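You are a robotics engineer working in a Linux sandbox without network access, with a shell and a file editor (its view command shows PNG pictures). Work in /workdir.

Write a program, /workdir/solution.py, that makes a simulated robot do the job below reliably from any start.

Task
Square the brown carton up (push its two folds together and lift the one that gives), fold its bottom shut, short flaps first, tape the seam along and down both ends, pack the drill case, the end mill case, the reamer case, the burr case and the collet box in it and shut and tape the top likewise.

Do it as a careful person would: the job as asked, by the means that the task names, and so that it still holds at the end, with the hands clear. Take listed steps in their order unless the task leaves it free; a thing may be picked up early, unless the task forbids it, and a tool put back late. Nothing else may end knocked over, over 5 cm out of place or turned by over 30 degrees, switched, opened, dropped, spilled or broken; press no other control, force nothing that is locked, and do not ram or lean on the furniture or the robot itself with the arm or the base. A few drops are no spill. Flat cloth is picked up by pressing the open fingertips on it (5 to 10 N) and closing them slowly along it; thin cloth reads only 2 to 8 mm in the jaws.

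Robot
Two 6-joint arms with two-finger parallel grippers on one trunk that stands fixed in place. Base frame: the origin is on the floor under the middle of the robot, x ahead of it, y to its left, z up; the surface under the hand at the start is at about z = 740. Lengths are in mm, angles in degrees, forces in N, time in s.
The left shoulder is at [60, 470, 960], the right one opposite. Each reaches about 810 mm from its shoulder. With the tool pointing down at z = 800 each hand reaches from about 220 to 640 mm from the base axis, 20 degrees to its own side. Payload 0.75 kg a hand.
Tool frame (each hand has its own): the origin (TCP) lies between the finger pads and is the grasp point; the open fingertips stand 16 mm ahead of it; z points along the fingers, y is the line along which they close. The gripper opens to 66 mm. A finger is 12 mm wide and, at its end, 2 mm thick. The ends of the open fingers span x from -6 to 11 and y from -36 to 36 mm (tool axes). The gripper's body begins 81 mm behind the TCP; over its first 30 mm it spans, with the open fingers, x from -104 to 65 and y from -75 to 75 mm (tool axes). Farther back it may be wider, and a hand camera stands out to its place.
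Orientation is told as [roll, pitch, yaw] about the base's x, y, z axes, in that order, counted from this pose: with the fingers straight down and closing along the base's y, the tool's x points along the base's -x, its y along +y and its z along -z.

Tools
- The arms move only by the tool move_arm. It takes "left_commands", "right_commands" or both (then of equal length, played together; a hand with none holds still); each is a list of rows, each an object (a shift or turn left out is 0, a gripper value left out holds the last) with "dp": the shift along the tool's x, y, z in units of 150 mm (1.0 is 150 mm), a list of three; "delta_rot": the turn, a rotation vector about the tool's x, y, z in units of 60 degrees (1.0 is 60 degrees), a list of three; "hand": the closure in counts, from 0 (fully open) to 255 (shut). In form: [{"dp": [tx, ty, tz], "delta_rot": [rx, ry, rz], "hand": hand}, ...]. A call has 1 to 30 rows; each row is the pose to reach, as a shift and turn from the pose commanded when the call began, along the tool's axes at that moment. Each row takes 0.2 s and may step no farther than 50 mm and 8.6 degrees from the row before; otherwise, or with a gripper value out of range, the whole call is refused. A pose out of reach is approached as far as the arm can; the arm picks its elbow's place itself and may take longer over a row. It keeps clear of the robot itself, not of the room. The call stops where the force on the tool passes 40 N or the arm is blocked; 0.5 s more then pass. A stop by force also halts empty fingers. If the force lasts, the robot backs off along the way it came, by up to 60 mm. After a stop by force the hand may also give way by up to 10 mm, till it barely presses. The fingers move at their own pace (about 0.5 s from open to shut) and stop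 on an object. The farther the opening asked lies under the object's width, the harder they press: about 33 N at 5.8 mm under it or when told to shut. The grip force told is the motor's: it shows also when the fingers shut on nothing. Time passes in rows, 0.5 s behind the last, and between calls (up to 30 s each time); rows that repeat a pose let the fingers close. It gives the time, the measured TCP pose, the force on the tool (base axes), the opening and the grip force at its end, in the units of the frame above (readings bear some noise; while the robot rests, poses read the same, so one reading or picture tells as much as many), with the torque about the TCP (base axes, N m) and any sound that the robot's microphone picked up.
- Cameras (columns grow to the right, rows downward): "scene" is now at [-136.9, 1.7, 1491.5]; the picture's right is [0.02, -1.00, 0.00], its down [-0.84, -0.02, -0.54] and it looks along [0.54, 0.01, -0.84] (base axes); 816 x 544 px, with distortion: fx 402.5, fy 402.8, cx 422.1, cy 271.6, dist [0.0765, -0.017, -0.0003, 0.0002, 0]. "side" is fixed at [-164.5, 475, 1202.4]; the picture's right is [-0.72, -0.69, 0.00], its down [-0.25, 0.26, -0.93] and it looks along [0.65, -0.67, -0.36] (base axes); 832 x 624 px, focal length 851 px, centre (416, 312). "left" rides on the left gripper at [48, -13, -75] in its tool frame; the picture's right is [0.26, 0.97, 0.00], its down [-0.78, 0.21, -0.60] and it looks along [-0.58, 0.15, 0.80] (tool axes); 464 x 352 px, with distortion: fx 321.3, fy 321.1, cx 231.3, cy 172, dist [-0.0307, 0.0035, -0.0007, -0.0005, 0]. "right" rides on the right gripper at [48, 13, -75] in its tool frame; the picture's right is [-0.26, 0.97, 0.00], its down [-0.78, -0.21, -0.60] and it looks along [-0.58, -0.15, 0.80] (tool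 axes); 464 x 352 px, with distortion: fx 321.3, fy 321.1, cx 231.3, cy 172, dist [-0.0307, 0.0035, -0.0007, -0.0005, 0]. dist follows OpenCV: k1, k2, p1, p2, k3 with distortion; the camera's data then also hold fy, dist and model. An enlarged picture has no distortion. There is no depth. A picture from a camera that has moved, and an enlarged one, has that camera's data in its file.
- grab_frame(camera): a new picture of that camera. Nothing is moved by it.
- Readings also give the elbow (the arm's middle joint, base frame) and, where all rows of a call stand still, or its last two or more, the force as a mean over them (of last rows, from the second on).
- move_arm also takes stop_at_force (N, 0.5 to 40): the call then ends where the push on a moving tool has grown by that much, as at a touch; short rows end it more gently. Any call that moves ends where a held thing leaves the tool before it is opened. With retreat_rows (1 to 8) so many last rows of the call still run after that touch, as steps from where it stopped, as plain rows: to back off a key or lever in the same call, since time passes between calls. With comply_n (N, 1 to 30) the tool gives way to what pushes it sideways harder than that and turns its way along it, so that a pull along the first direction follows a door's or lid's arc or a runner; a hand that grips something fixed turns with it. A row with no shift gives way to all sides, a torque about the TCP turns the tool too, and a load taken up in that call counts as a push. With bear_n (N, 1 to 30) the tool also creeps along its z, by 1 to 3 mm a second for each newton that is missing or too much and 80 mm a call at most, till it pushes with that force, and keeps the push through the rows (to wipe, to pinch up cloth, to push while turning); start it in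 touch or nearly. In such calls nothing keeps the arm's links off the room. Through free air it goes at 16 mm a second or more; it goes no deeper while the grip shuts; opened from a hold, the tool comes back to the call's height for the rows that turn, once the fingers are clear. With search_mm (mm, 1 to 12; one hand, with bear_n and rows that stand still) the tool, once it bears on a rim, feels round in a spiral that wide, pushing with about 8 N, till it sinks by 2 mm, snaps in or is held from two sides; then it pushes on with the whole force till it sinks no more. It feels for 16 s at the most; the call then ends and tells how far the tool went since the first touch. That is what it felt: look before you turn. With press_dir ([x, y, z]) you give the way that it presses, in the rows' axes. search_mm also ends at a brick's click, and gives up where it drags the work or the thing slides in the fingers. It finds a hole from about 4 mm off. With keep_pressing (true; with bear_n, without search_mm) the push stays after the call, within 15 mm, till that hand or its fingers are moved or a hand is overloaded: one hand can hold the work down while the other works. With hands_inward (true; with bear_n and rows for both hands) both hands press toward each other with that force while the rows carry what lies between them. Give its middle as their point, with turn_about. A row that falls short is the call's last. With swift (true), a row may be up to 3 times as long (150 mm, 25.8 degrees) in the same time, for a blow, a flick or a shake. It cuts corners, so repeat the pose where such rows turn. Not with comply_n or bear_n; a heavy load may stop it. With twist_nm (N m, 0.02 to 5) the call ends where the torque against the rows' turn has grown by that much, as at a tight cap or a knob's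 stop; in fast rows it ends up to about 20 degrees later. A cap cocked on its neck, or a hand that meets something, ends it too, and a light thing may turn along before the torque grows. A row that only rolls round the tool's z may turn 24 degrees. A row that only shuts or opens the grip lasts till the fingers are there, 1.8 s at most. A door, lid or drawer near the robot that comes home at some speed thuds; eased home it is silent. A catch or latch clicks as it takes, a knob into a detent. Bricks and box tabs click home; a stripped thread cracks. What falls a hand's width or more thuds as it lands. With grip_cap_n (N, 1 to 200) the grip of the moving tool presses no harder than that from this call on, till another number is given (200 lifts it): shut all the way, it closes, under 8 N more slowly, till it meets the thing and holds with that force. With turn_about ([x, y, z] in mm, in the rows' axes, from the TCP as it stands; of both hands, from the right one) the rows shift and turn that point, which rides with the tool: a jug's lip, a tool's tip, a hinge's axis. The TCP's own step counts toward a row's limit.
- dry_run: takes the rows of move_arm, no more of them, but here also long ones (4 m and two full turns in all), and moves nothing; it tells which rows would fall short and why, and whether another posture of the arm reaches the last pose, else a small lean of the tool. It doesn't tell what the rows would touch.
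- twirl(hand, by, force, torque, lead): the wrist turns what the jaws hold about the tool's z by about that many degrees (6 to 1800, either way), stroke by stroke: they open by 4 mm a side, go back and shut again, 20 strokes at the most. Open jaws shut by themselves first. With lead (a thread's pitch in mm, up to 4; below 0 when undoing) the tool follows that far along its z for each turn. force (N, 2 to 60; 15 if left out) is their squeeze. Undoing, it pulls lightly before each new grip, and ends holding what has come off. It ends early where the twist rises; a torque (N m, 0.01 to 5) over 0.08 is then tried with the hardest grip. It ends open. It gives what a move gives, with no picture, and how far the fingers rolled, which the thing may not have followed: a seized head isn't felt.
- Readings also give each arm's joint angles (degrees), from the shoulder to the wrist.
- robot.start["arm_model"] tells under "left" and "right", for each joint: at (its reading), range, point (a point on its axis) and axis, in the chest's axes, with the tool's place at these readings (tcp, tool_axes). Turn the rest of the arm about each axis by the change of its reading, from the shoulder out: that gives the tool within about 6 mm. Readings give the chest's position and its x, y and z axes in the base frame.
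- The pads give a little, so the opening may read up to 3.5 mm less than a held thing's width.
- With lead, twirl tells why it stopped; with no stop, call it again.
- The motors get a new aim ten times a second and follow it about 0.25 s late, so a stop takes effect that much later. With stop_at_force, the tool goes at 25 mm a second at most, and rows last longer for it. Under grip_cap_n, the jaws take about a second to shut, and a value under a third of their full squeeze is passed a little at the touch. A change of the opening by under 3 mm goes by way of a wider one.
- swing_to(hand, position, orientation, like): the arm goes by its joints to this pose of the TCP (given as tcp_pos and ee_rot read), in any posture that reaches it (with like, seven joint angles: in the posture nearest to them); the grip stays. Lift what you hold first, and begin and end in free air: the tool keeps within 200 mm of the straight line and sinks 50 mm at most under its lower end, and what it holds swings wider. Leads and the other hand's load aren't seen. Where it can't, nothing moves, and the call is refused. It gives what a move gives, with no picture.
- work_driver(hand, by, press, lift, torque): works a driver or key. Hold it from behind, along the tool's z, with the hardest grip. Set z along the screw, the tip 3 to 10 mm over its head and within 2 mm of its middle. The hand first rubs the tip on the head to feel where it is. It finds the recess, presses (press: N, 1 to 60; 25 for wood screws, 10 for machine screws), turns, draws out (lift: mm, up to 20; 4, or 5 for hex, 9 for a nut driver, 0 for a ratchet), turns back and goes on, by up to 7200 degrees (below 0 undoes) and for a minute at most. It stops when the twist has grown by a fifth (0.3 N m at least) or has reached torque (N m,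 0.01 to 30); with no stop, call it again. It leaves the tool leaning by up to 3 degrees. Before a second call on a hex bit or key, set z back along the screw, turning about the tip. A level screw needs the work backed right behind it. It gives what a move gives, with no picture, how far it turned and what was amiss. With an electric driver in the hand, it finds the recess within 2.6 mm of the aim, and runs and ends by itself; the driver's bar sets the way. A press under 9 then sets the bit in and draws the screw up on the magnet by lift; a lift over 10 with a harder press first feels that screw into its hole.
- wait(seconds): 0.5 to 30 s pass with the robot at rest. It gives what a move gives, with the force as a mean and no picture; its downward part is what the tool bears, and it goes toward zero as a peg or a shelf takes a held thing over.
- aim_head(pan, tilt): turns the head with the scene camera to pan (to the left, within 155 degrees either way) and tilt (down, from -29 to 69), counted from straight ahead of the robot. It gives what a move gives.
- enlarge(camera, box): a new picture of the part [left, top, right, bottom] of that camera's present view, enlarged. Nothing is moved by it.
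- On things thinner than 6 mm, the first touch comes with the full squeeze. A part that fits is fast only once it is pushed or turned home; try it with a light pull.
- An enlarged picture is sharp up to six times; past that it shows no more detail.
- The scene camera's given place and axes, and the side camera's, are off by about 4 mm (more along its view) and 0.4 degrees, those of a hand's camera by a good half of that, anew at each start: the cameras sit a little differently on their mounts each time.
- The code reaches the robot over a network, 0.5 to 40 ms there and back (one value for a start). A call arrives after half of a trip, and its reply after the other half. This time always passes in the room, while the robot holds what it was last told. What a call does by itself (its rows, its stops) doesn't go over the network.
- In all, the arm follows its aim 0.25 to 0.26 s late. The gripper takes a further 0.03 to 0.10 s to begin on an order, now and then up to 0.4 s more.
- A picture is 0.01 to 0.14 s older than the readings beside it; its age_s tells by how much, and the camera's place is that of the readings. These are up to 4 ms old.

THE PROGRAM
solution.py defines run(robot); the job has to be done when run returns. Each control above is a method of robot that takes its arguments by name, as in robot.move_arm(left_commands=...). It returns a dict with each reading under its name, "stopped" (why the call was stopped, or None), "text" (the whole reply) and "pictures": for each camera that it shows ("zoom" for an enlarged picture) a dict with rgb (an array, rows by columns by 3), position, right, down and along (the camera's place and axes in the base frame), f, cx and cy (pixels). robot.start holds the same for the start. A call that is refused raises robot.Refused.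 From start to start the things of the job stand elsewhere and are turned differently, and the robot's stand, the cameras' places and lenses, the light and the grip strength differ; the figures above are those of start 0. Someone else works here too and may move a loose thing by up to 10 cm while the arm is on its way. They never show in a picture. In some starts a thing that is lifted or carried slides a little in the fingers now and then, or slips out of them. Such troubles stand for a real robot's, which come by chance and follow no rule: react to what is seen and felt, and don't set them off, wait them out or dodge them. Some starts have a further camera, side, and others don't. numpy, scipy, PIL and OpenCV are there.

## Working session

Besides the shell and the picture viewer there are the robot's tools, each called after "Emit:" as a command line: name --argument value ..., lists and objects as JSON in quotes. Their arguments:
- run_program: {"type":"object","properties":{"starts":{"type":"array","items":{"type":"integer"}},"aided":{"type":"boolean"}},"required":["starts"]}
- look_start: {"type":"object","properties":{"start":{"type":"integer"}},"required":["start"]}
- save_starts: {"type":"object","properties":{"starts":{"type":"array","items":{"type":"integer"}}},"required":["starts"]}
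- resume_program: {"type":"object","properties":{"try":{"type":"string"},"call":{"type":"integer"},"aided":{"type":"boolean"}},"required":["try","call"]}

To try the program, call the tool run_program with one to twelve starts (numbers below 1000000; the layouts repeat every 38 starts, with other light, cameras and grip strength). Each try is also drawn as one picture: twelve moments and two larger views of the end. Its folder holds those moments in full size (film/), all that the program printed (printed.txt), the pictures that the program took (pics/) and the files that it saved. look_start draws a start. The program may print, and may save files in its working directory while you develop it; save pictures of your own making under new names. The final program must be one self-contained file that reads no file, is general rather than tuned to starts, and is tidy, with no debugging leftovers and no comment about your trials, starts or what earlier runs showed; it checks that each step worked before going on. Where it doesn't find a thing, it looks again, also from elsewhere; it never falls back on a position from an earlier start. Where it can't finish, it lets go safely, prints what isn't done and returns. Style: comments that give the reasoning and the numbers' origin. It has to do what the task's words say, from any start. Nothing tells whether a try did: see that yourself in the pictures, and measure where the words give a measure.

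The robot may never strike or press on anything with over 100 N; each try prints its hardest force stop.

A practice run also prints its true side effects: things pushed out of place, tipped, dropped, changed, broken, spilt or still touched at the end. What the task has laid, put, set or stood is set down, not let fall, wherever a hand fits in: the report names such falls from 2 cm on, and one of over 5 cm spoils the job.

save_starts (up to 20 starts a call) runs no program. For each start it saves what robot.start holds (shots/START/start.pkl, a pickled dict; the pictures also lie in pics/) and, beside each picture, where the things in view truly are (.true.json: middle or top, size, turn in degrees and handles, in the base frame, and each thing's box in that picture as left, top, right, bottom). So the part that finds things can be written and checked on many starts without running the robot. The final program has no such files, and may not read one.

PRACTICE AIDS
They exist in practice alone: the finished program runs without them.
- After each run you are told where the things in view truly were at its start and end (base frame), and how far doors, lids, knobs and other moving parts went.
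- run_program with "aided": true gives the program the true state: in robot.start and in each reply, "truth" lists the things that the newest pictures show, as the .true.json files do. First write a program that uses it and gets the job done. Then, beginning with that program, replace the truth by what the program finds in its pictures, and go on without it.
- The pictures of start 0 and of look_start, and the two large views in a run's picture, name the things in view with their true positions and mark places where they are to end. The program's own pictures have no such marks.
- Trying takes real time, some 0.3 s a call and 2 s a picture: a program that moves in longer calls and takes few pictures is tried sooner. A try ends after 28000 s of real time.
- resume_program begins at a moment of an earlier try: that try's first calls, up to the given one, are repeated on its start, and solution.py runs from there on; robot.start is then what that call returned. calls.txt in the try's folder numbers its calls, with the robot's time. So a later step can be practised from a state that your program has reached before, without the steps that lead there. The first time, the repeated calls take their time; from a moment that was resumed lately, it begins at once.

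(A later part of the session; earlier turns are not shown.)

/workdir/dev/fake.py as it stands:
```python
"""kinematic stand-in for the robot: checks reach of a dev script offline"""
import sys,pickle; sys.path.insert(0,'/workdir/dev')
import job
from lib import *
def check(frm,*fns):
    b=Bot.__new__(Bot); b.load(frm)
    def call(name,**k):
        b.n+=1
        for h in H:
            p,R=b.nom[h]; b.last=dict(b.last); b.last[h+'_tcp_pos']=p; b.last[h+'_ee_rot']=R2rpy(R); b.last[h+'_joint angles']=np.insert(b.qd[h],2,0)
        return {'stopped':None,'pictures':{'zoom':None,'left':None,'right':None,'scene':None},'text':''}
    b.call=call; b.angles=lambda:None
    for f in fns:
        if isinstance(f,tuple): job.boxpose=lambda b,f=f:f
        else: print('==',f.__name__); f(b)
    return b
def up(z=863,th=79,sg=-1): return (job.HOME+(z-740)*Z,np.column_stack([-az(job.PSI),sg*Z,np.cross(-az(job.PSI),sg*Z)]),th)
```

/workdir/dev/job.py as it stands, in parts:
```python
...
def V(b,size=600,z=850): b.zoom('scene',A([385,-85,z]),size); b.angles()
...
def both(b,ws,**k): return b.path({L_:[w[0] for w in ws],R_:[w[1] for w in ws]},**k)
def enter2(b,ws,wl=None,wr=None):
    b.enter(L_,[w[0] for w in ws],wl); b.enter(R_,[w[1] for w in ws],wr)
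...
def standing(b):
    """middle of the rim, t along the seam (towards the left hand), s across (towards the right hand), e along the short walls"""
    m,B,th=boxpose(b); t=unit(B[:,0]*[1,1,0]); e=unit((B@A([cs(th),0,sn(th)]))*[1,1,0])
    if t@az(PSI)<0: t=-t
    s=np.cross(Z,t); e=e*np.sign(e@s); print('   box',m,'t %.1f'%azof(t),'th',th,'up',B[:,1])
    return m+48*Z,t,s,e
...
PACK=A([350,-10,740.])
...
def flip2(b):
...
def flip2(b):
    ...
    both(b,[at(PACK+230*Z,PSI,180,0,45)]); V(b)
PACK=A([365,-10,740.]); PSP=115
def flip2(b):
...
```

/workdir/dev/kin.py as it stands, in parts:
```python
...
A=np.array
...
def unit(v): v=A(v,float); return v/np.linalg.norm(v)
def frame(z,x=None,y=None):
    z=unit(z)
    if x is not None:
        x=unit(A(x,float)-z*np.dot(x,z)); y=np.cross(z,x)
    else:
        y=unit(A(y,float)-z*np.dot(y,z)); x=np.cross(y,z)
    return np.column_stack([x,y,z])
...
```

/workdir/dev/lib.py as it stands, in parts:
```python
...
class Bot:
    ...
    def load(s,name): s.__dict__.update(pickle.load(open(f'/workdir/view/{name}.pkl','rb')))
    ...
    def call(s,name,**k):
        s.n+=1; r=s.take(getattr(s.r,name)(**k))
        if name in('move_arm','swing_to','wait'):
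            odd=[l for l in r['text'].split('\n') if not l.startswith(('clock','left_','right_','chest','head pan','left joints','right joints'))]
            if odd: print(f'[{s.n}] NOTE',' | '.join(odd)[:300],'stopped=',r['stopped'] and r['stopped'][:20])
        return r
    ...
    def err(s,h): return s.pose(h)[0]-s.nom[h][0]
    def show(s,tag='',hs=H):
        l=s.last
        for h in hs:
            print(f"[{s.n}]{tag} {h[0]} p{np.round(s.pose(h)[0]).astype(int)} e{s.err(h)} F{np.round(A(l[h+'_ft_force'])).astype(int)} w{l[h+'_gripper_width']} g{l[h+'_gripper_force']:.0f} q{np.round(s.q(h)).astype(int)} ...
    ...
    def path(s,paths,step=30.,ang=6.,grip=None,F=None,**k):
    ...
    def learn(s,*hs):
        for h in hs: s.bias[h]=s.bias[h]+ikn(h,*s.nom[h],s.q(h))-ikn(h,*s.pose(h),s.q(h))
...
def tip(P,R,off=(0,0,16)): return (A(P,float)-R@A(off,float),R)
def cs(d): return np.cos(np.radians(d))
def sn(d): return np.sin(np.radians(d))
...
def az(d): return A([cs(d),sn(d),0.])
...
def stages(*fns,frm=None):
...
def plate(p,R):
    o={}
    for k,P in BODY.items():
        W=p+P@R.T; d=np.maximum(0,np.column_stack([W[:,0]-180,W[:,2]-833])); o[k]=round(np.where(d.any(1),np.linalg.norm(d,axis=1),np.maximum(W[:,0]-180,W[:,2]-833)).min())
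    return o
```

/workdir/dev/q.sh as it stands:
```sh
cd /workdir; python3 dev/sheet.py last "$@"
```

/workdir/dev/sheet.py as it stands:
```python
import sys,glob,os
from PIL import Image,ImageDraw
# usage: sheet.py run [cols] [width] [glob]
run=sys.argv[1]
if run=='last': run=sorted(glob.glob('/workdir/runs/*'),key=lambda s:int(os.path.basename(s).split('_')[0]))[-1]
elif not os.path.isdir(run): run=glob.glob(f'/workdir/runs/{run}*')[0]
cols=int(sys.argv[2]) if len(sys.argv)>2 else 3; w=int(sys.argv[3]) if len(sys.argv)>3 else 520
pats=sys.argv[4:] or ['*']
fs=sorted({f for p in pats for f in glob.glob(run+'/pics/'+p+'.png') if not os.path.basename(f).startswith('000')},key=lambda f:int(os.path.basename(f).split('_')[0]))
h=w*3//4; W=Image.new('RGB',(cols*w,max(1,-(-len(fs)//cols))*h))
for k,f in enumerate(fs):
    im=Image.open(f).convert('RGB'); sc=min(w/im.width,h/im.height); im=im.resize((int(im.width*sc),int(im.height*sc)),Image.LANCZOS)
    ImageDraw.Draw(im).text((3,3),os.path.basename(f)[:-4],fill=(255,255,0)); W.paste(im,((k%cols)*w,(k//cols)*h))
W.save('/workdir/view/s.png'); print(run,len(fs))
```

View /workdir/view/s.png

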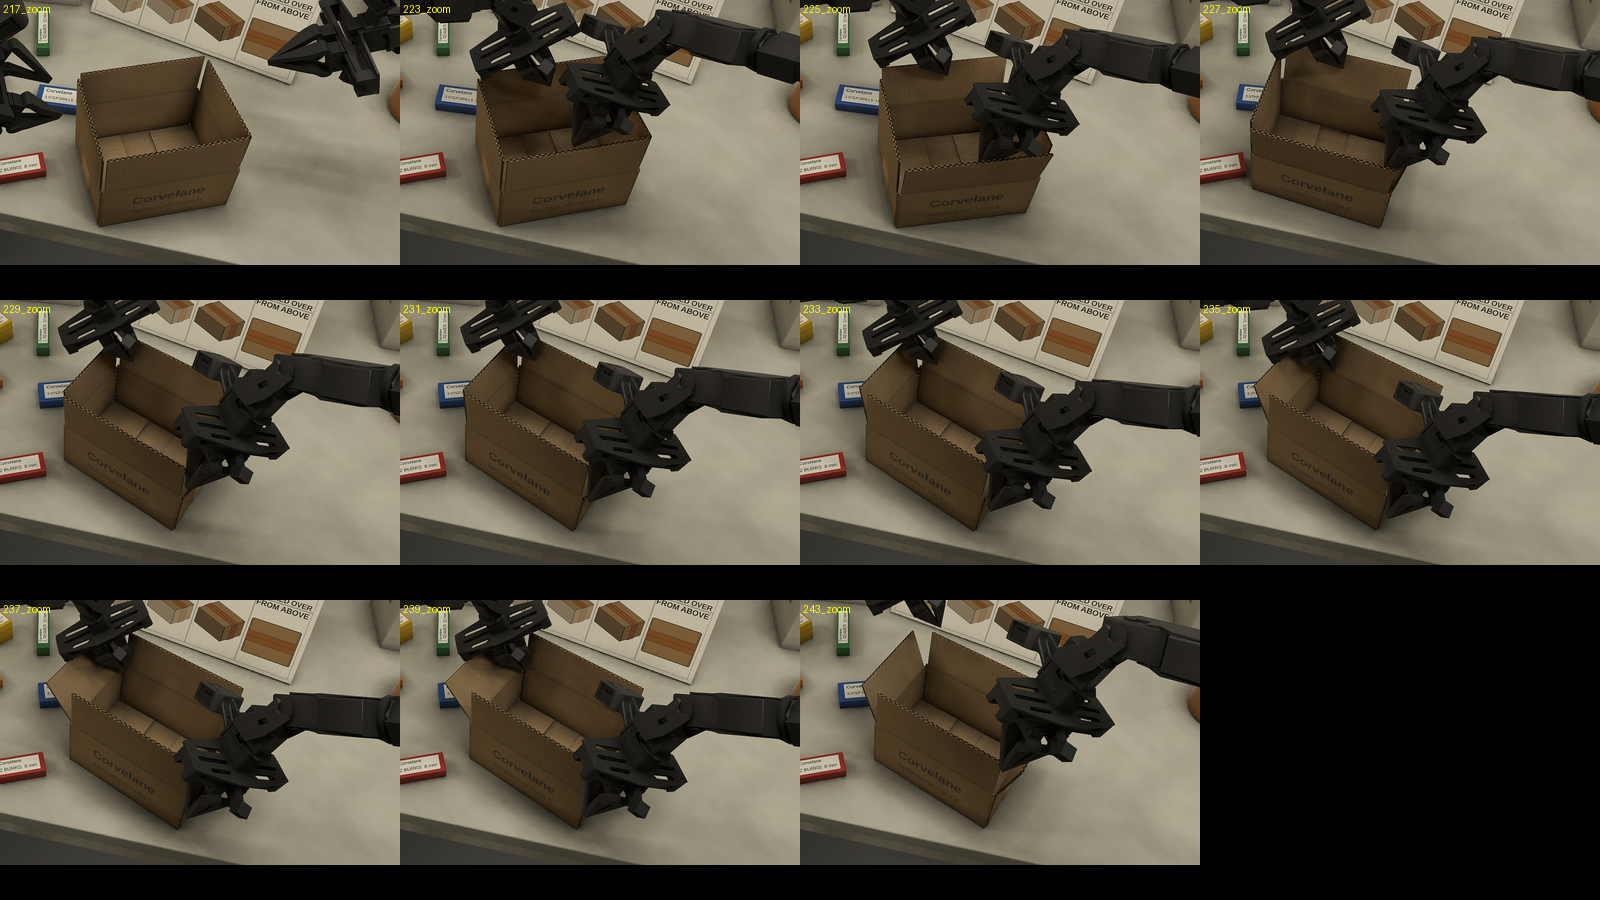

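```bash
cd /workdir; cat >> dev/job.py <<'EOF'
def splay(b):
    c,t,s,e=standing(b); b.mem['c']=(c,t,s)
    def at(ph,gap=0,f=(0,0),r=57):
        o=[]
        for sg,ff in zip((-1,1),f):
            u=Z*cs(ph)+sg*s*sn(ph); n=sg*s*cs(ph)-Z*sn(ph); ln=np.interp(ph,[0,40],[20,8])
            R=frame(-sg*s*sn(ln)-Z*cs(ln),x=s)
            o.append(tip(c+sg*76*s+r*u-(np.interp(ph,[0,30,90],[20,8,2])+gap)*n,R)+(ff*n,))
        return o
    pre=[at(0,10,r=150),at(0,10)]; ws=[at(p) for p in range(0,121,15)]
    enter2(b,pre+ws,60,60); b.learn(*H); both(b,pre); b.show(); V(b)
    f=A([4.,4.])
    for ph in range(10,116,15):
        w=at(ph,0,f); r=both(b,[w],step=8); lag=A([-b.err(h)@unit(x[2]) for h,x in zip(H,w)]); f=np.clip(f+.4*lag,3,12)
        print(ph,lag,f,[round(b.err(h)@(Z*cs(ph)+sg*s*sn(ph))) for h,sg in zip(H,(-1,1))]); V(b)
        if r['stopped']: return
    b.call('wait',seconds=3)
    both(b,[at(p,5) for p in (100,80,60)]+[at(30,10,r=130)],step=12); V(b)
EOF
```

```text
(no output)
```

Emit:
resume_program --try "038_start34" --call 173 --aided true

```text
start 34: the program ran to its end; ended at 299 s after 0 calls; force stops 0; side effects: none; picture: runs/040_start34/film.png
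truly, at the start (base frame, mm): brown carton middle [416.0, -64.0, 742.0], turned -77.0 degrees; drill case middle [472.0, 144.0, 751.0], turned -87.0 degrees; brown carton inside top [375.0, -74.0, 818.0], turned -77.0 degrees; end mill case middle [502.0, 323.0, 752.0], turned -127.0 degrees; reamer case middle [638.0, 231.0, 753.0], turned 14.0 degrees; burr case middle [320.0, 191.0, 750.0], turned -66.0 degrees; collet box middle [614.0, 320.0, 764.0], turned -37.0 degrees; brown carton left bottom flap middle [330.0, -58.0, 748.0], turned to 0.0 degrees (shut 90.0, open 0.0); brown carton front bottom flap middle [332.0, -84.0, 742.0], turned to 0.0 degrees (shut 90.0, open 0.0); brown carton back bottom flap middle [366.0, -230.0, 751.0], turned to 0.0 degrees (shut 90.0, open 0.0); brown carton left wall middle [411.0, -40.0, 748.0], turned to 2.0 degrees (shut 90.0, open 0.0); brown carton back wall middle [450.0, -210.0, 751.0], turned to 178.0 degrees (shut 90.0, open 0.0); brown carton left top flap middle [491.0, -21.0, 748.0], turned to 0.0 degrees (shut 90.0, open 0.0); brown carton front top flap middle [500.0, -45.0, 742.0], turned to 0.0 degrees (shut 90.0, open 0.0); brown carton back top flap middle [534.0, -191.0, 751.0], turned to 0.0 degrees (shut 90.0, open 0.0)
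truly, at the end (base frame, mm): brown carton middle [436.0, 19.0, 790.0], turned -67.0 degrees; drill case middle [472.0, 144.0, 751.0], turned -87.0 degrees; end mill case middle [502.0, 323.0, 752.0], turned -127.0 degrees; reamer case middle [638.0, 231.0, 753.0], turned 14.0 degrees; burr case middle [320.0, 191.0, 750.0], turned -66.0 degrees; collet box middle [614.0, 320.0, 764.0], turned -37.0 degrees; brown carton right top flap middle [406.0, -106.0, 872.0], turned to -0.0 degrees (shut 90.0, open 0.0); brown carton left top flap middle [325.0, 81.0, 872.0], turned to 0.0 degrees (shut 90.0, open 0.0); brown carton right wall middle [406.0, -106.0, 790.0], turned to 89.0 degrees (shut 90.0, open 0.0); brown carton left wall middle [325.0, 81.0, 790.0], turned to 89.0 degrees (shut 90.0, open 0.0); brown carton back top flap middle [296.0, -44.0, 876.0], turned to 0.9 degrees (shut 90.0, open 0.0); brown carton front top flap middle [436.0, 19.0, 876.0], turned to -0.2 degrees (shut 90.0, open 0.0); brown carton right bottom flap middle [391.0, -71.0, 746.0], turned to 89.9 degrees (shut 90.0, open 0.0); brown carton left bottom flap middle [341.0, 46.0, 746.0], turned to 89.9 degrees (shut 90.0, open 0.0); brown carton back wall middle [296.0, -44.0, 790.0], turned to 91.0 degrees (shut 90.0, open 0.0); brown carton back bottom flap middle [331.0, -29.0, 742.0], turned to 90.2 degrees (shut 90.0, open 0.0)
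truly, parts that move: brown carton left bottom flap turns from 90 (shut) to 0 (open) degrees: 0 at the start, 0 to 89.9 on the way, 89.9 at the end; brown carton front bottom flap turns from 90 (shut) to 0 (open) degrees: 0 at the start, 0 to 0 on the way, 0 at the end; brown carton back bottom flap turns from 90 (shut) to 0 (open) degrees: 0 at the start, 0 to 90.2 on the way, 90.2 at the end; brown carton left wall turns from 90 (shut) to 0 (open) degrees: 2 at the start, 2 to 89 on the way, 89 at the end; brown carton back wall turns from 90 (shut) to 0 (open) degrees: 178 at the start, 91 to 178 on the way, 91 at the end; brown carton left top flap turns from 90 (shut) to 0 (open) degrees: 0 at the start, 0 to 0 on the way, 0 at the end; brown carton front top flap turns from 90 (shut) to 0 (open) degrees: 0 at the start, -0.2 to 0 on the way, -0.2 at the end; brown carton back top flap turns from 90 (shut) to 0 (open) degrees: 0 at the start, 0 to 0.9 on the way, 0.9 at the end
```

```bash
cd /workdir; cat view/log.txt; sh dev/q.sh 4 400
```

```text
== splay
   box [366.2 -12.5 790. ] t 113.1 th 89.0 up [0. 0. 1.]
   swing left direct -322 [-39. -39.] [ 48. -11. 135. -95. -14.  85.] [ 46.  58.  11.  21. 117.  78.]
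Traceback (most recent call last):
  File "/workdir/dev/lib.py", line 175, in run
    for fn in fns: print('==',fn.__name__); fn(b); b.save(fn.__name__)
                                            ~~^^^
  File "/workdir/dev/job.py", line 279, in splay
    enter2(b,pre+ws,60,60); b.learn(*H); both(b,pre); b.show(); V(b)
    ~~~~~~^^^^^^^^^^^^^^^^
  File "/workdir/dev/job.py", line 36, in enter2
    b.enter(L_,[w[0] for w in ws],wl); b.enter(R_,[w[1] for w in ws],wr)
    ~~~~~~~^^^^^^^^^^^^^^^^^^^^^^^^^^
  File "/workdir/dev/lib.py", line 98, in enter
    if max(sc_)<0: raise ValueError('no posture')
                   ^^^^^^^^^^^^^^^^^^^^^^^^^^^^^^
ValueError: no posture
/workdir/runs/040_start34 1
```

View /workdir/view/s.png

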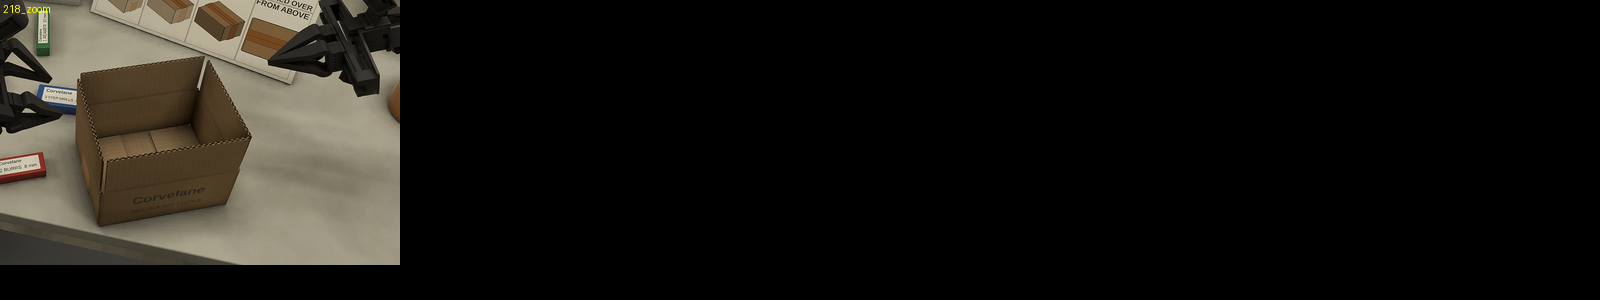

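```bash
cd /workdir; cat dev/plan.py; python3 - <<'EOF'
import json,glob,numpy as np
for k in range(38):
    T={}
    for f in glob.glob(f'/workdir/shots/{k}/pics/*.true.json'):
        t=json.load(open(f)); t=t['things'] if isinstance(t,dict) else t
        T.update({x['name']:x for x in t})
    o=f"{k:2d} "
    for n in ('brown carton','drill case','end mill case','reamer case','burr case','collet box'):
        x=T.get(n); o+= ('%4d,%4d,%4d'%(x['centre'][0],x['centre'][1],x['yaw']) if x else ' '*14)+('*' if x and n!='brown carton' and np.hypot(x['centre'][0]-60,x['centre'][1]-470)>595 else ' ')+'|'
    print(o)
EOF
```

```text
import sys; sys.path.insert(0,'/workdir/dev')
from vis import *
import json
from PIL import Image
k=.235; W,Hh=int(1330*k),int(800*k); out=np.zeros((Hh*8,W*5,3),np.uint8)
px=lambda P:np.c_[(520-A(P)[:,1])*k,(940-A(P)[:,0])*k].round().astype(np.int32)
for s in range(38):
    p=loadpic(f'/workdir/shots/{s}/pics/000_scene.png'); T={t['name']:t for t in json.load(open(f'/workdir/shots/{s}/pics/000_scene.true.json'))['things']}
    j,i=np.meshgrid(np.arange(W),np.arange(Hh)); uv=proj(p,np.c_[940-i.ravel()/k,520-j.ravel()/k,np.full(i.size,740)]).astype(np.float32).reshape(Hh,W,2)
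    im=cv2.remap(p['rgb'],uv[...,0],uv[...,1],cv2.INTER_LINEAR)
    cv2.polylines(im,[px([[260,150],[600,150]]),px([[260,0],[600,0]]),px([[600,200],[600,-400]]),px([[260,200],[260,-400]])],False,(255,0,255),1)
    cv2.putText(im,str(s),(3,Hh-5),0,.5,(255,255,0),1); out[s//5*Hh:(s//5+1)*Hh,s%5*W:(s%5+1)*W]=im
Image.fromarray(out).save('/workdir/view/s.png')
 0  445,-277, -82 | 347, -48,  27 | 417,  79, -27 | 510, -49,  66*| 599, 130,  26*| 475, 209, -87 |
 1  460,-188, -76 | 316,  -6,  39 | 331, 156, 160 | 609, -37,-107*| 479,  86,  76 | 573, 118, 172*|
 2  346,-121, -39 | 403, 314,-107 | 349, 184,   9 | 418,  69, -48 | 589, 222,-120 | 302,  80, -85 |
 3  435, -74, -83 | 443, 242, -17 | 648, 266,  12*| 330, 166, 176 | 357, 362,  90 | 486, 162,  -6 |
 4  389,-263, -84 | 349, -57, -40*| 398,  50, 163 | 533, -36, -38*| 344, 133,  -3 | 515,  60, 113*|
 5  385,-185, -90 | 345,   5,   0 | 316, 162,  98 | 591, -49, 111*| 532, 224, -44 | 395, 214, -60 |
 6  327,-155, -66 | 352, 212, -70 | 355,  33,-140 | 587, -93, 153*| 543,  42, 145*| 450, 121,  -6 |
 7  360,-145, -88 | 458, 216,  14 | 317, 180,  82 | 515,  71, -84*| 631,  80, -41*| 612, 310,-148 |
 8  514,-201, -99 | 285, -77, 100 | 375,  50, -85 | 413, -42,  -5*| 476,  41,-136*| 578,   6, -96*|
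 9  379,-353, -15 | 381,-153,  15*| 363, -45, -16*| 576,-154,-114*| 456, 132, 120 | 478,   7, -91*|
10  471,-113, -91 | 468,  66,-168 | 513, 278,  56 | 606,  50, 117*| 622, 170, -32*| 467, 159, 161 |
11  358,-149, -89 | 397,  59,  83 | 397, 236,   0 | 520, 131,  36 | 654, 170,  15*| 516, 266, 139 |
12  361,-253, -76 | 337, 134, 165 | 420,  43,-163 | 420, -83,  34*| 546,-131, 123*| 576,  10,-116*|
13  478,-107, -84 | 403,  89,  82 | 324, 167, 100 | 610, 237, 149*| 625,  97, 157*| 530, 125,-106 |
14  455,-245, -96 | 406,  50, 152 | 505, -48,  89*| 535, 193,   3 | 346,-102, 171*| 589,  91, 158*|
15  345,-305, -73 | 347,-126,-163*| 320,  48, -90 | 494,-118,-154*| 475, -22, 175*| 421,  61, 160 |
16                | 339,   3, -29 | 390, 116,  20 | 473, -60, -60*| 575,  49, -95*| 511, 161, -57 |
17  530,-196, -93 | 374,-119,  95*| 479,   5, -20*| 341, 156,  20 | 461, 152,   0 | 378, -15, -66 |
18                | 352, -23,  94 | 338,  89, 157 | 495,  15, 116*| 310, 193,  17 | 612,  48,  38*|
19  500,-180, -95 | 576, -22,-174*| 355,  96, -27 | 633, 168,  86*| 435, 183,-170 | 559, 231, 143 |
20  437,-156,-130 | 482, 215,  62 | 334, 293,  94 | 476,  65,-154 | 322, 144,-131 | 603, 226,  64*|
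21  370,-142, -47 | 401, 183,  29 | 579, 344, 102 | 350,  76,-175 | 559, 101, -12*| 603, 227, 106 |
22  368, -93, -61 | 364, 111, -78 | 534, 304, -76 | 525, 158,  -3 | 369, 302,  11 | 563, -25,  38*|
23  482,-287, -72 | 466,  29,  31*| 332,  48,-160 | 633,-132, -72*| 388, 155, 149 | 432, -60, -11*|
24  379,-126, -75 | 471,  42,   5 | 327,  98, 176 | 579, 182, -52 | 572,  24, -93*| 444, 195,  63 |
25  410,-272, -63 | 365, -93,   2*| 362,  71, 120 | 638,-217,  80*| 477, -64,-117*| 502, 147, 133 |
26  468,-145, -90 | 639, 294,-131*| 322, 185,  55 | 502, 188, 175 | 587,  70, 131*| 451,  97, -91 |
27                | 468, 291, 106 | 385,  46, 176 | 549,  44, 150*| 581, 160,-120*| 283, -54,  76 |
28  401,-328,-126 | 409, -96, -28*| 360,  99, -95 | 611,-116, 100*| 477,  71, 107 | 291, -50,  26 |
29  382,-247, -58 | 355,  -1,-150 | 579, 192,  93 | 368, 128, 159 | 661,-106, -14*| 529,  42,-144*|
30  346,-267,   1 | 545,  26,  30*| 364,  46, 153 | 518, -73, -15*| 362, 187, 131 | 491, 140,-107 |
31  433,-295, -98 | 343, -20, -21 | 351, 104, -65 | 366, -99,  10*| 487, -29,  33*| 534, 110, -96*|
32  456,-259,-106 | 329, -58, -77 | 413, 179,  83 | 626,-161, -66*| 564, 140,-120*| 546, -20,  43*|
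33  350,-165, -72 | 524,  59, -10*| 353, 167,-166 | 464, 309,-147 | 465, 164,-108 | 617, 144, -49*|
34  416, -64, -77 | 472, 144, -87 | 502, 323,-127 | 638, 231,  14*| 320, 191, -66 | 614, 320, -37 |
35  467, -72, -70 | 454,  86, 176 | 429, 178,-156 | 623,  63, 169*| 584, 307, 173 | 305, 149,-135 |
36  458,-350,  16 | 452, -78, 126*| 599, 113, -76*| 488,  90, 146 | 330,   1,  -1 | 316,-109,-152*|
37  453,-214, -67 | 428, -54,  -1*| 340,  44,-159 | 616, -70, 173*| 532,  69, -71*| 426, 202, -92 |
```

```bash
cd /workdir; python3 dev/plan.py
```

```text
(no output)
```

View /workdir/view/s.png

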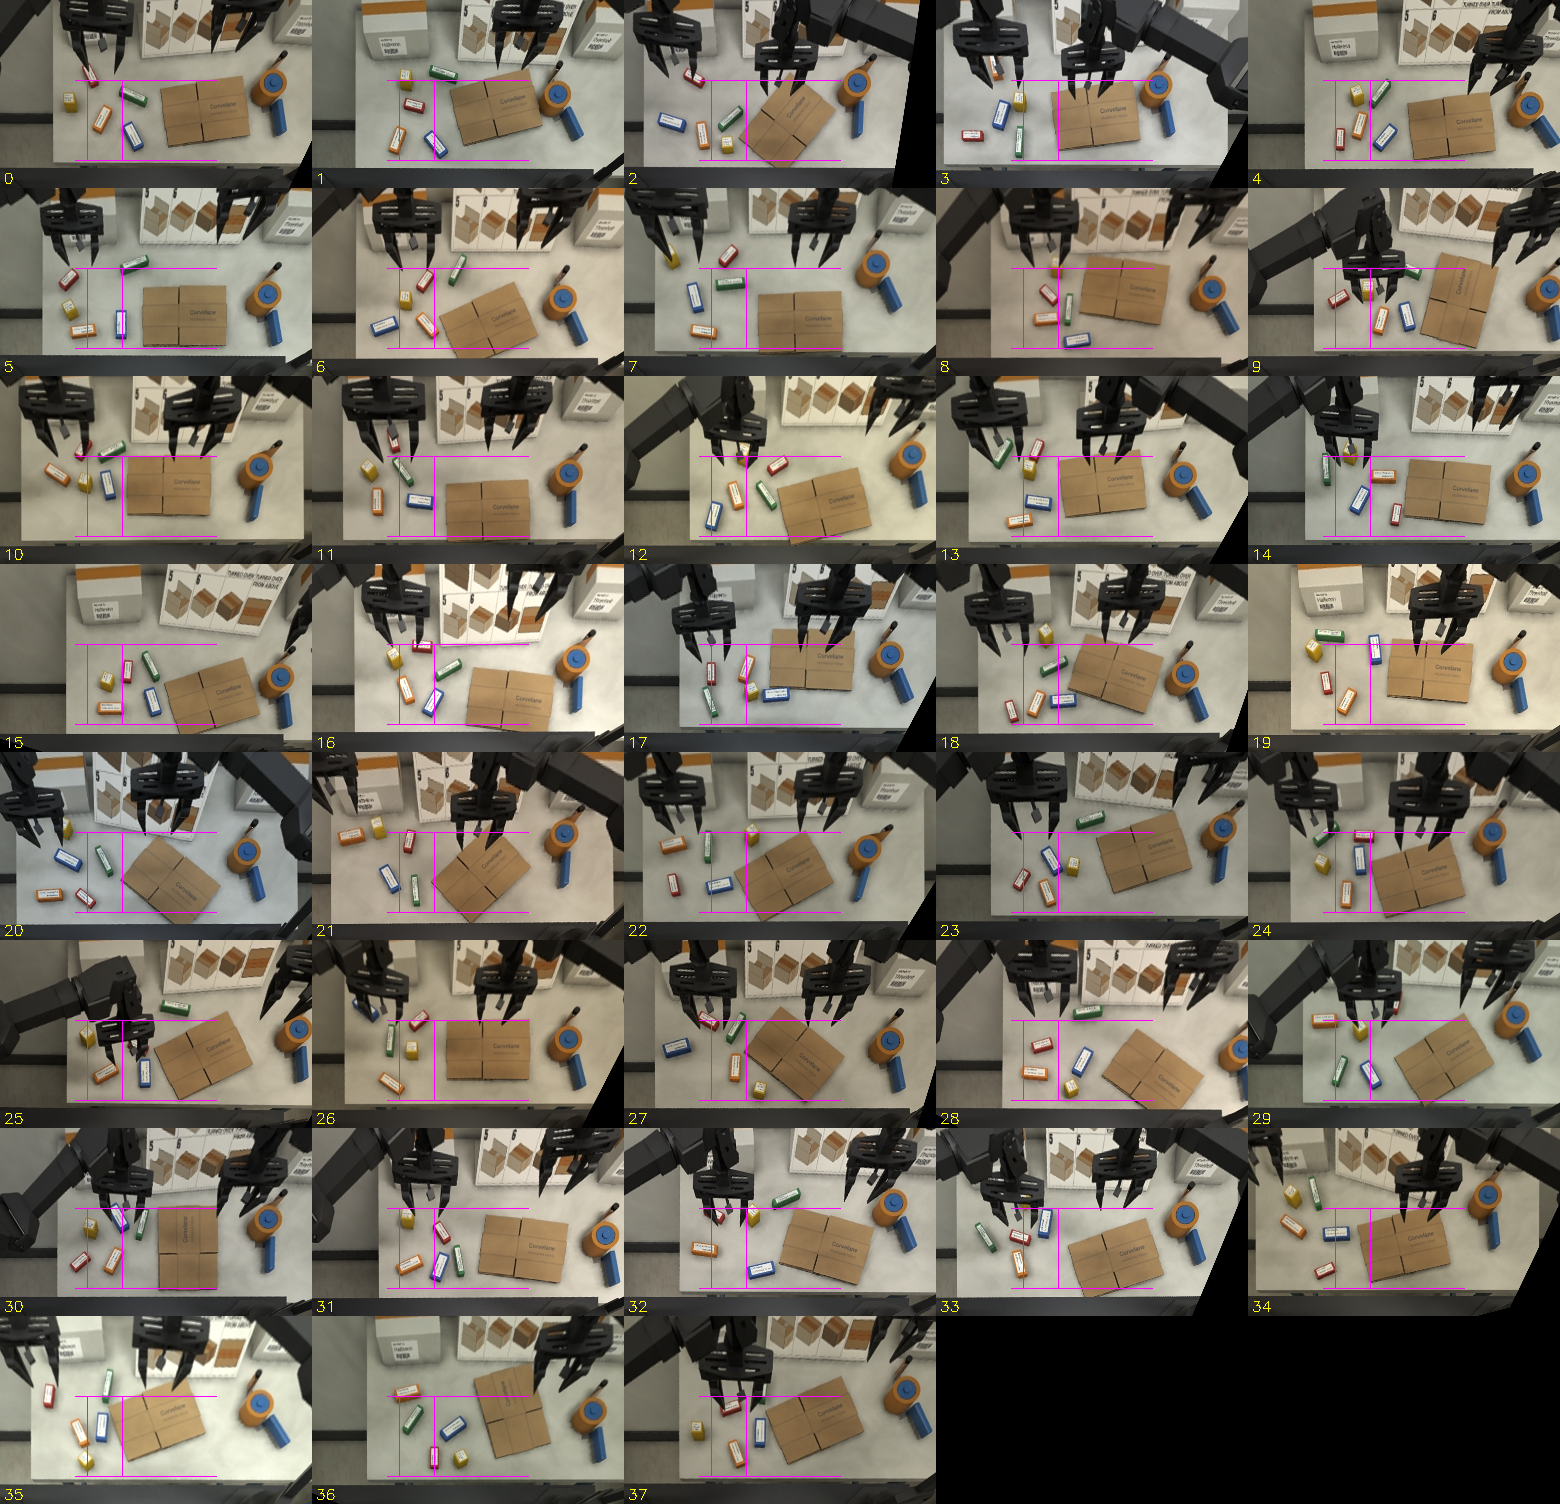

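```bash
cd /workdir; python3 - <<'EOF'
import re
s=open('dev/job.py').read()
s=s.replace("PACK=A([365,-10,740.]); PSP=115","PACK=A([352,0,740.]); PSP=92")
s=s.replace("ln=np.interp(ph,[0,40],[20,8])\n","ln=np.interp(ph,[0,40],[20,8]) if sg>0 else 0\n")
s=s.replace("pre=[at(0,10,r=150),at(0,10)]; ws=[at(p) for p in range(0,121,15)]","pre=[at(0,10,r=110),at(0,10)]; ws=[at(p) for p in range(0,121,15)]")
open('dev/job.py','w').write(s)
EOF
cat > /tmp/c.py <<'EOF'
import sys; sys.path.insert(0,'/workdir/dev')
from fake import *
import job
from job import *
b=check('putback'); b.zoom=lambda *a:None
job.boxpose=lambda b:up(th=89)
job.flip2(b)
job.boxpose=lambda b:(PACK+50*Z,np.column_stack([-az(PSP),Z,np.cross(-az(PSP),Z)]),89)
job.splay(b)
EOF
python3 /tmp/c.py 2>&1| cut -c1-200 | tail -12
```

```text
    job.splay(b)
    ~~~~~~~~~^^^
  File "/workdir/dev/job.py", line 279, in splay
    enter2(b,pre+ws,60,60); b.learn(*H); both(b,pre); b.show(); V(b)
    ~~~~~~^^^^^^^^^^^^^^^^
  File "/workdir/dev/job.py", line 36, in enter2
    b.enter(L_,[w[0] for w in ws],wl); b.enter(R_,[w[1] for w in ws],wr)
    ~~~~~~~^^^^^^^^^^^^^^^^^^^^^^^^^^
  File "/workdir/dev/lib.py", line 98, in enter
    if max(sc_)<0: raise ValueError('no posture')
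                   ^^^^^^^^^^^^^^^^^^^^^^^^^^^^^^
ValueError: no posture
```

```bash
cd /workdir; cat >> dev/job.py <<'EOF'
def splay(b):
    c,t,s,e=standing(b); b.mem['c']=(c,t,s)
    def at(ph,gap=0,f=(0,0),r=57):
        o=[]
        for sg,ff in zip((-1,1),f):
            u=Z*cs(ph)+sg*s*sn(ph); n=sg*s*cs(ph)-Z*sn(ph); ln=np.interp(ph,[0,40],[15,5])
            R=frame(-s*sn(ln)-Z*cs(ln),x=s) if sg>0 else frame(-t*sn(25)-Z*cs(25),x=s)
            o.append(tip(c+sg*76*s+(5*t if sg>0 else 0)+r*u-(np.interp(ph,[0,30,90],[18 if sg>0 else 13,7,2])+gap)*n,R)+(ff*n,))
        return o
    pre=[at(0,10,r=110),at(0,10)]; ws=[at(p) for p in range(0,121,15)]
    enter2(b,pre+ws,0,64); b.learn(*H); both(b,pre); b.show(); V(b)
    f=A([4.,4.])
    for ph in range(10,116,15):
        w=at(ph,0,f); r=both(b,[w],step=8); lag=A([-b.err(h)@unit(x[2]) for h,x in zip(H,w)]); f=np.clip(f+.4*lag,3,12)
        print(ph,lag,f,[round(b.err(h)@(Z*cs(ph)+sg*s*sn(ph))) for h,sg in zip(H,(-1,1))]); V(b)
        if r['stopped']: return
    b.call('wait',seconds=3)
    both(b,[at(p,5) for p in (100,80,60)]+[at(30,10,r=130)],step=12); V(b)
EOF
python3 /tmp/c.py 2>&1| cut -c1-200 | tail -22
cat > solution.py <<'EOF'
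import sys; sys.path.insert(0,'/workdir/dev')
from job import *
run=stages(flip2,splay,frm='putback')
EOF
```

```text
[161] r p[ 489 -181  869] e[0. 0. 0.] F[ 1  1 -3] w49.9 g0 q[  13   49   75   67   85 -125] 
[162] l p[297 -11 874] e[0. 0. 0.] F[2 0 0] w0.2 g4 q[ 72  25 107 102 -24 100] 
[162] r p[ 470 -165  869] e[0. 0. 0.] F[ 1  1 -3] w49.9 g0 q[  16   46   80   68   82 -127] 
[163] l p[359  75 918] e[0. 0. 0.] F[2 0 0] w0.2 g4 q[ 43  21 130 -31 -53 133] 
[163] r p[ 372 -160  921] e[0. 0. 0.] F[ 1  1 -3] w49.9 g0 q[  22   18  123   91   60 -137] 
[165] l p[348 116 839] e[0. 0. 0.] F[2 0 0] w0.2 g4 q[ 34  25 123 -81 -42  40] 
[165] r p[ 356 -118  836] e[0. 0. 0.] F[ 1  1 -3] w49.9 g0 q[  29   32  122  106   58 -153] 
[166] l p[348 116 799] e[0. 0. 0.] F[2 0 0] w0.2 g4 q[ 34  32 122 -75 -43  31] 
[166] r p[ 356 -118  796] e[0. 0. 0.] F[ 1  1 -3] w49.9 g0 q[  29   40  120  109   60 -159] 
   box [352.   0. 790.] t 92.0 th 89 up [0. 0. 1.]
   swing left direct -322 [18. 13.] [  27.    1.  122. -110.  -49.   74.] [48. 32. 65. 18. 64. 45.]
   swing right direct 6 [26. -0.] [  22.    8.  124.   86.   60. -126.] [ 68.  32.  63. -14.  79.  68.]
[173] l p[405   9 910] e[0. 0. 0.] F[2 0 0] w0.2 g4 q[48 35 71 19 56 42] 
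[173] r p[300   3 910] e[0. 0. 0.] F[ 1  1 -3] w49.9 g0 q[ 68  34  70 -15  70  70] 
10 [0. 0.] [4. 4.] [0, 0]
25 [0. 0.] [4. 4.] [0, 0]
40 [0. 0.] [4. 4.] [0, 0]
55 [0. 0.] [4. 4.] [0, 0]
70 [0. 0.] [4. 4.] [0, 0]
85 [0. 0.] [4. 4.] [0, 0]
100 [0. 0.] [4. 4.] [0, 0]
115 [0. 0.] [4. 4.] [0, 0]
```

Emit:
resume_program --try "037_start34" --call 155 --aided true

```text
start 34: the program ran to its end; ended at 305 s after 21 calls; force stops 0; side effects: none; picture: runs/041_start34/film.png
truly, at the start (base frame, mm): brown carton middle [416.0, -64.0, 742.0], turned -77.0 degrees; drill case middle [472.0, 144.0, 751.0], turned -87.0 degrees; brown carton inside top [375.0, -74.0, 818.0], turned -77.0 degrees; end mill case middle [502.0, 323.0, 752.0], turned -127.0 degrees; reamer case middle [638.0, 231.0, 753.0], turned 14.0 degrees; burr case middle [320.0, 191.0, 750.0], turned -66.0 degrees; collet box middle [614.0, 320.0, 764.0], turned -37.0 degrees; brown carton left bottom flap middle [330.0, -58.0, 748.0], turned to 0.0 degrees (shut 90.0, open 0.0); brown carton front bottom flap middle [332.0, -84.0, 742.0], turned to 0.0 degrees (shut 90.0, open 0.0); brown carton back bottom flap middle [366.0, -230.0, 751.0], turned to 0.0 degrees (shut 90.0, open 0.0); brown carton left wall middle [411.0, -40.0, 748.0], turned to 2.0 degrees (shut 90.0, open 0.0); brown carton back wall middle [450.0, -210.0, 751.0], turned to 178.0 degrees (shut 90.0, open 0.0); brown carton left top flap middle [491.0, -21.0, 748.0], turned to 0.0 degrees (shut 90.0, open 0.0); brown carton front top flap middle [500.0, -45.0, 742.0], turned to 0.0 degrees (shut 90.0, open 0.0); brown carton back top flap middle [534.0, -191.0, 751.0], turned to 0.0 degrees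 (shut 90.0, open 0.0)
truly, at the end (base frame, mm): brown carton middle [426.0, -2.0, 790.0], turned -89.0 degrees; drill case middle [472.0, 144.0, 751.0], turned -87.0 degrees; brown carton inside top [349.0, -4.0, 748.0], turned -89.0 degrees; end mill case middle [502.0, 323.0, 752.0], turned -127.0 degrees; reamer case middle [638.0, 231.0, 753.0], turned 14.0 degrees; burr case middle [320.0, 191.0, 750.0], turned -66.0 degrees; collet box middle [614.0, 320.0, 764.0], turned -37.0 degrees; brown carton front top flap middle [426.0, -2.0, 876.0], turned to 0.1 degrees (shut 90.0, open 0.0); brown carton right top flap middle [351.0, -106.0, 872.0], turned to -0.0 degrees (shut 90.0, open 0.0); brown carton left top flap middle [347.0, 97.0, 872.0], turned to -0.0 degrees (shut 90.0, open 0.0); brown carton back top flap middle [273.0, -7.0, 876.0], turned to 0.9 degrees (shut 90.0, open 0.0); brown carton right wall middle [351.0, -106.0, 790.0], turned to 89.1 degrees (shut 90.0, open 0.0); brown carton left wall middle [347.0, 97.0, 790.0], turned to 89.1 degrees (shut 90.0, open 0.0); brown carton back wall middle [272.0, -8.0, 790.0], turned to 90.9 degrees (shut 90.0, open 0.0); brown carton front bottom flap middle [388.0, -3.0, 742.0], turned to 90.2 degrees (shut 90.0, open 0.0); brown carton left bottom flap middle [348.0, 59.0, 746.0], turned to 89.8 degrees (shut 90.0, open 0.0)
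truly, parts that move: brown carton left bottom flap turns from 90 (shut) to 0 (open) degrees: 0 at the start, 0 to 90.4 on the way, 89.8 at the end; brown carton front bottom flap turns from 90 (shut) to 0 (open) degrees: 0 at the start, 0 to 90.2 on the way, 90.2 at the end; brown carton back bottom flap turns from 90 (shut) to 0 (open) degrees: 0 at the start, 0 to 90.3 on the way, 90.2 at the end; brown carton left wall turns from 90 (shut) to 0 (open) degrees: 2 at the start, 2 to 89.1 on the way, 89.1 at the end; brown carton back wall turns from 90 (shut) to 0 (open) degrees: 178 at the start, 90.9 to 178 on the way, 90.9 at the end; brown carton left top flap turns from 90 (shut) to 0 (open) degrees: 0 at the start, 0 to 0 on the way, -0 at the end; brown carton front top flap turns from 90 (shut) to 0 (open) degrees: 0 at the start, -0.9 to 0.1 on the way, 0.1 at the end; brown carton back top flap turns from 90 (shut) to 0 (open) degrees: 0 at the start, 0 to 1.9 on the way, 0.9 at the end
```

```bash
cd /workdir; cat view/log.txt | cut -c1-170; sh dev/q.sh 4 400
```

```text
== flip2
   box [374.  -73.9 863.9] t 146.8 th 89.1 up [-0.  0. -1.]
   swing left direct -135 [-321.   18.] [ 28. -10. 112.  39.  62.  15.] [ 83.   7. 107. 126. -45.  83.]
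[159] l p[228  24 990] e[-0.   2.5 -4.1] F[-1 -2 -2] w60.5 g0 q[ 83   7 108 126 -45  83] 
[159] r p[ 518 -175  992] e[1.5 1.2 2. ] F[-8 -1 -1] w0.0 g20 q[  13   46   55   66   96 -105] 
[161] l p[258   1 874] e[ 1.4 -1.6 -0.8] F[-1  5  1] w60.5 g0 q[ 79  24 110 103 -33 109] 
[161] r p[ 486 -158  864] e[-1.6 -0.6 -5.8] F[4 2 0] w0.0 g19 q[  16   52   71   67   86 -123] 
   T [331.0, -138.0, 864.0] -33.0 90 bbf=90.3 bw=90.9 fbf=90.2 lbf=90.4 ltf=0 lw=89.1 rbf=90.3 rtf=-0 rw=89.1 
[163] l p[273 -17 875] e[-4.5 -5.8  0.5] F[-12  10   2] w60.7 g0 q[ 77  26 105 106 -32 103] 
[163] r p[ 466 -147  863] e[-0.6 -3.5 -6.6] F[17 -4 -4] w0.0 g19 q[  18   49   77   68   83 -125] 
[164] l p[353  70 917] e[-6.4 -4.9 -1.5] F[-5 12  2] w60.7 g0 q[ 44  22 130 -31 -53 133] 
[164] r p[ 372 -166  914] e[ 0.2 -6.  -7.5] F[ 6 -9 -3] w0.0 g19 q[  21   18  124   92   60 -138] 
   T [331.0, -52.0, 851.0] -84.0 30 bbf=90.3 bw=90.9 fbf=90.2 lbf=90 ltf=-0 lw=89.1 rbf=90 rtf=-0 rw=89.1 
[167] l p[348 113 841] e[ 0.5 -2.6  1.8] F[1 9 2] w60.9 g1 q[ 34  25 122 -82 -42  41] 
[167] r p[ 352 -124  831] e[-3.3 -5.7 -5.2] F[ -2 -14   2] w0.0 g20 q[  29   33  123  106   58 -154] 
   T [430.0, -1.0, 832.0] -88.0 89 bbf=90.2 bw=90.9 fbf=90.2 lbf=89.9 ltf=-0 lw=89.1 rbf=89.9 rtf=-0 rw=89.1 
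[169] l p[348 114 801] e[-0.  -1.9  1.4] F[-3 12  2] w60.9 g1 q[ 34  32 122 -75 -44  32] 
[169] r p[ 351 -123  793] e[-4.4 -4.9 -3.1] F[ -2 -12   4] w0.0 g19 q[  29   40  121  110   59 -160] 
   T [430.0, -1.0, 793.0] -88.0 90 bbf=90.2 bw=90.9 fbf=90.2 lbf=89.9 ltf=-0 lw=89.1 rbf=89.9 rtf=-0 rw=89.1 
   T [426.0, -2.0, 790.0] -89.0 90 btf=0.9 bw=90.9 ftf=0.1 lbf=89.8 ltf=-0 lw=89.1 rbf=89.8 rtf=-0 rw=89.1 
SAVED flip2 at call 173
== splay
   box [349.   -4.7 790. ] t 91.2 th 89.1 up [-0. -0.  1.]
   swing left direct -322 [17. 13.] [  27.    1.  122. -110.  -49.   74.] [48. 33. 64. 18. 65. 45.]
   swing right direct 5 [26. -0.] [  22.    8.  124.   86.   60. -126.] [ 68.  31.  65. -14.  79.  69.]
Traceback (most recent call last):
  File "/workdir/dev/lib.py", line 175, in run
    for fn in fns: print('==',fn.__name__); fn(b); b.save(fn.__name__)
                                            ~~^^^
  File "/workdir/dev/job.py", line 297, in splay
    enter2(b,pre+ws,0,64); b.learn(*H); both(b,pre); b.show(); V(b)
    ~~~~~~^^^^^^^^^^^^^^^
  File "/workdir/dev/job.py", line 36, in enter2
    b.enter(L_,[w[0] for w in ws],wl); b.enter(R_,[w[1] for w in ws],wr)
                                       ~~~~~~~^^^^^^^^^^^^^^^^^^^^^^^^^^
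  File "/workdir/dev/lib.py", line 99, in enter
    s.swing(h,q)
    ~~~~~~~^^^^^
  File "/workdir/dev/lib.py", line 103, in swing
    r=s.call('swing_to',hand=h,position=p.tolist(),orientation=R2rpy(R).tolist(),like=np.insert(q,2,0).tolist())
  File "/workdir/dev/lib.py", line 27, in call
    s.n+=1; r=s.take(getattr(s.r,name)(**k))
                     ~~~~~~~~~~~~~~~~~^^^^^
Refused: it found no way there; nothing moved
/workdir/runs/041_start34 6
```

View /workdir/view/s.png

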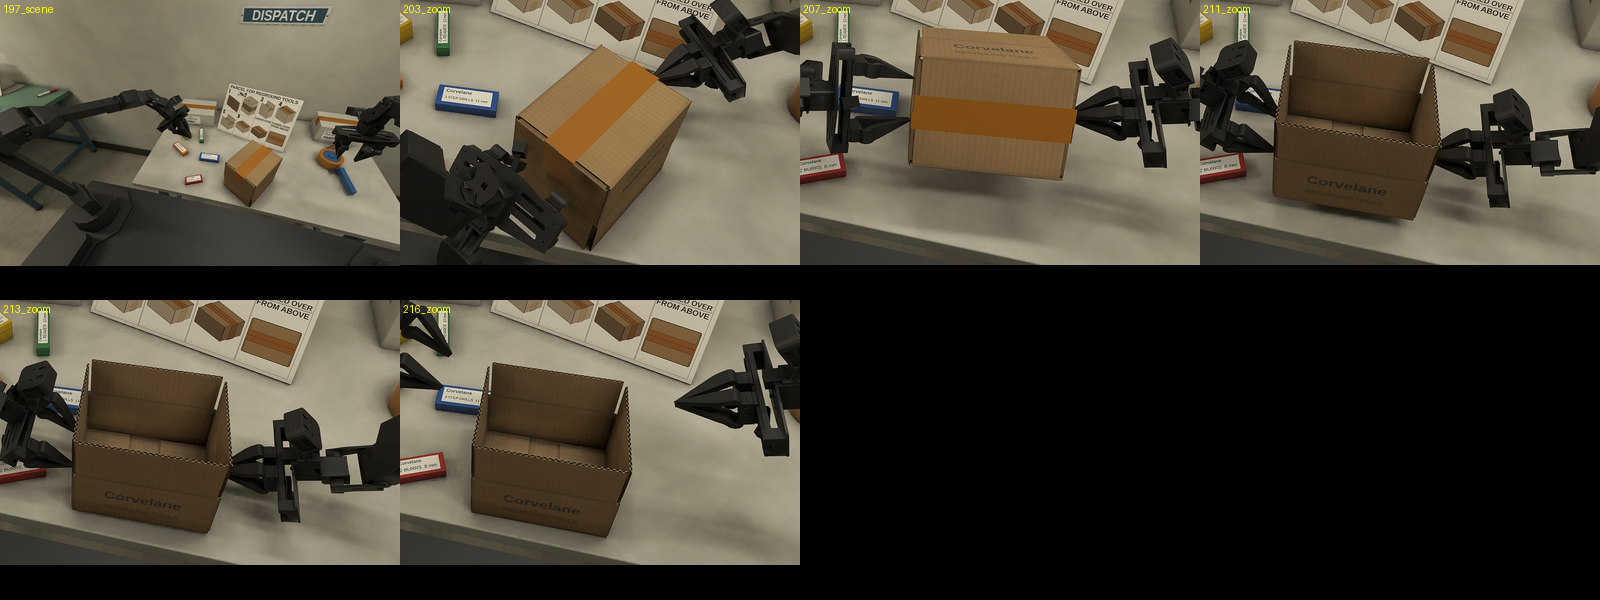

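```bash
cd /workdir; cat >> dev/lib.py <<'EOF'
def _grid(x,y,z,d=12): return A([[a,b,c] for a in np.linspace(*x,int(abs(x[1]-x[0])/d)+2) for b in np.linspace(*y,int(abs(y[1]-y[0])/d)+2) for c in np.linspace(*z,int(abs(z[1]-z[0])/d)+2)])
def handpts(h,w=0):
    cy=-13 if h==L_ else 13
    P=[_grid((-30,30),(-75,75),(-75,-100)),_grid((40,65),(cy-13,cy+13),(-70,-90)),_grid((-40,-110),(-22,22),(-100,-150)),_grid((-28,28),(-28,28),(-100,-225))]
    P+=[A([[sx*(6+d*.32),sy*(w/2+2+d*.38),16-d] for sx in(-1,0,1) for sy in(-1,1)]) for d in range(0,80,10)]
    return np.vstack(P)
def apart(l,r):
    from scipy.spatial import cKDTree
    return round(cKDTree(l[0]+handpts(L_)@l[1].T).query(r[0]+handpts(R_,60)@r[1].T)[0].min())
EOF
python3 - <<'EOF'
s=open('/workdir/dev/job.py').read()
i=s.rindex('def splay')
s=s[:i]+s[i:].replace("ln=np.interp(ph,[0,40],[15,5])","ln=np.interp(ph,[0,60],[24,5])").replace("-Z*cs(ln),x=s) if","-Z*cs(ln),x=-s) if").replace("[18 if sg>0 else 13,7,2]","[22 if sg>0 else 13,9,2]").replace("    enter2(b,pre+ws,0,64)","    print([apart(*w) for w in pre+ws],[min(plate(*w[1][:2]).values()) for w in ws])\n    enter2(b,pre+ws,0,64)")
open('/workdir/dev/job.py','w').write(s)
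EOF
python3 /tmp/c.py 2>&1| cut -c1-200 | tail -14 | head -7
cat > solution.py <<'EOF'
import sys; sys.path.insert(0,'/workdir/dev')
from job import *
run=stages(splay,frm='flip2')
EOF
```

```text
[166] r p[ 356 -118  796] e[0. 0. 0.] F[ 1  1 -3] w49.9 g0 q[  29   40  120  109   60 -159] 
   box [352.   0. 790.] t 92.0 th 89 up [0. 0. 1.]
[16, 16, 31, 59, 88, 108, 123, 138, 144, 141, 131] [123, 137, 141, 136, 127, 111, 95, 80, 66]
   swing left direct -322 [18. 13.] [  27.    1.  122. -110.  -49.   74.] [48. 32. 65. 18. 64. 45.]
[172] l p[405   9 910] e[0. 0. 0.] F[2 0 0] w0.2 g4 q[48 35 71 19 56 42] 
[172] r p[301   3 910] e[0. 0. 0.] F[ 1  1 -3] w49.9 g0 q[  71   32   75  -25   66 -102] 
10 [0. 0.] [4. 4.] [0, 0]
```

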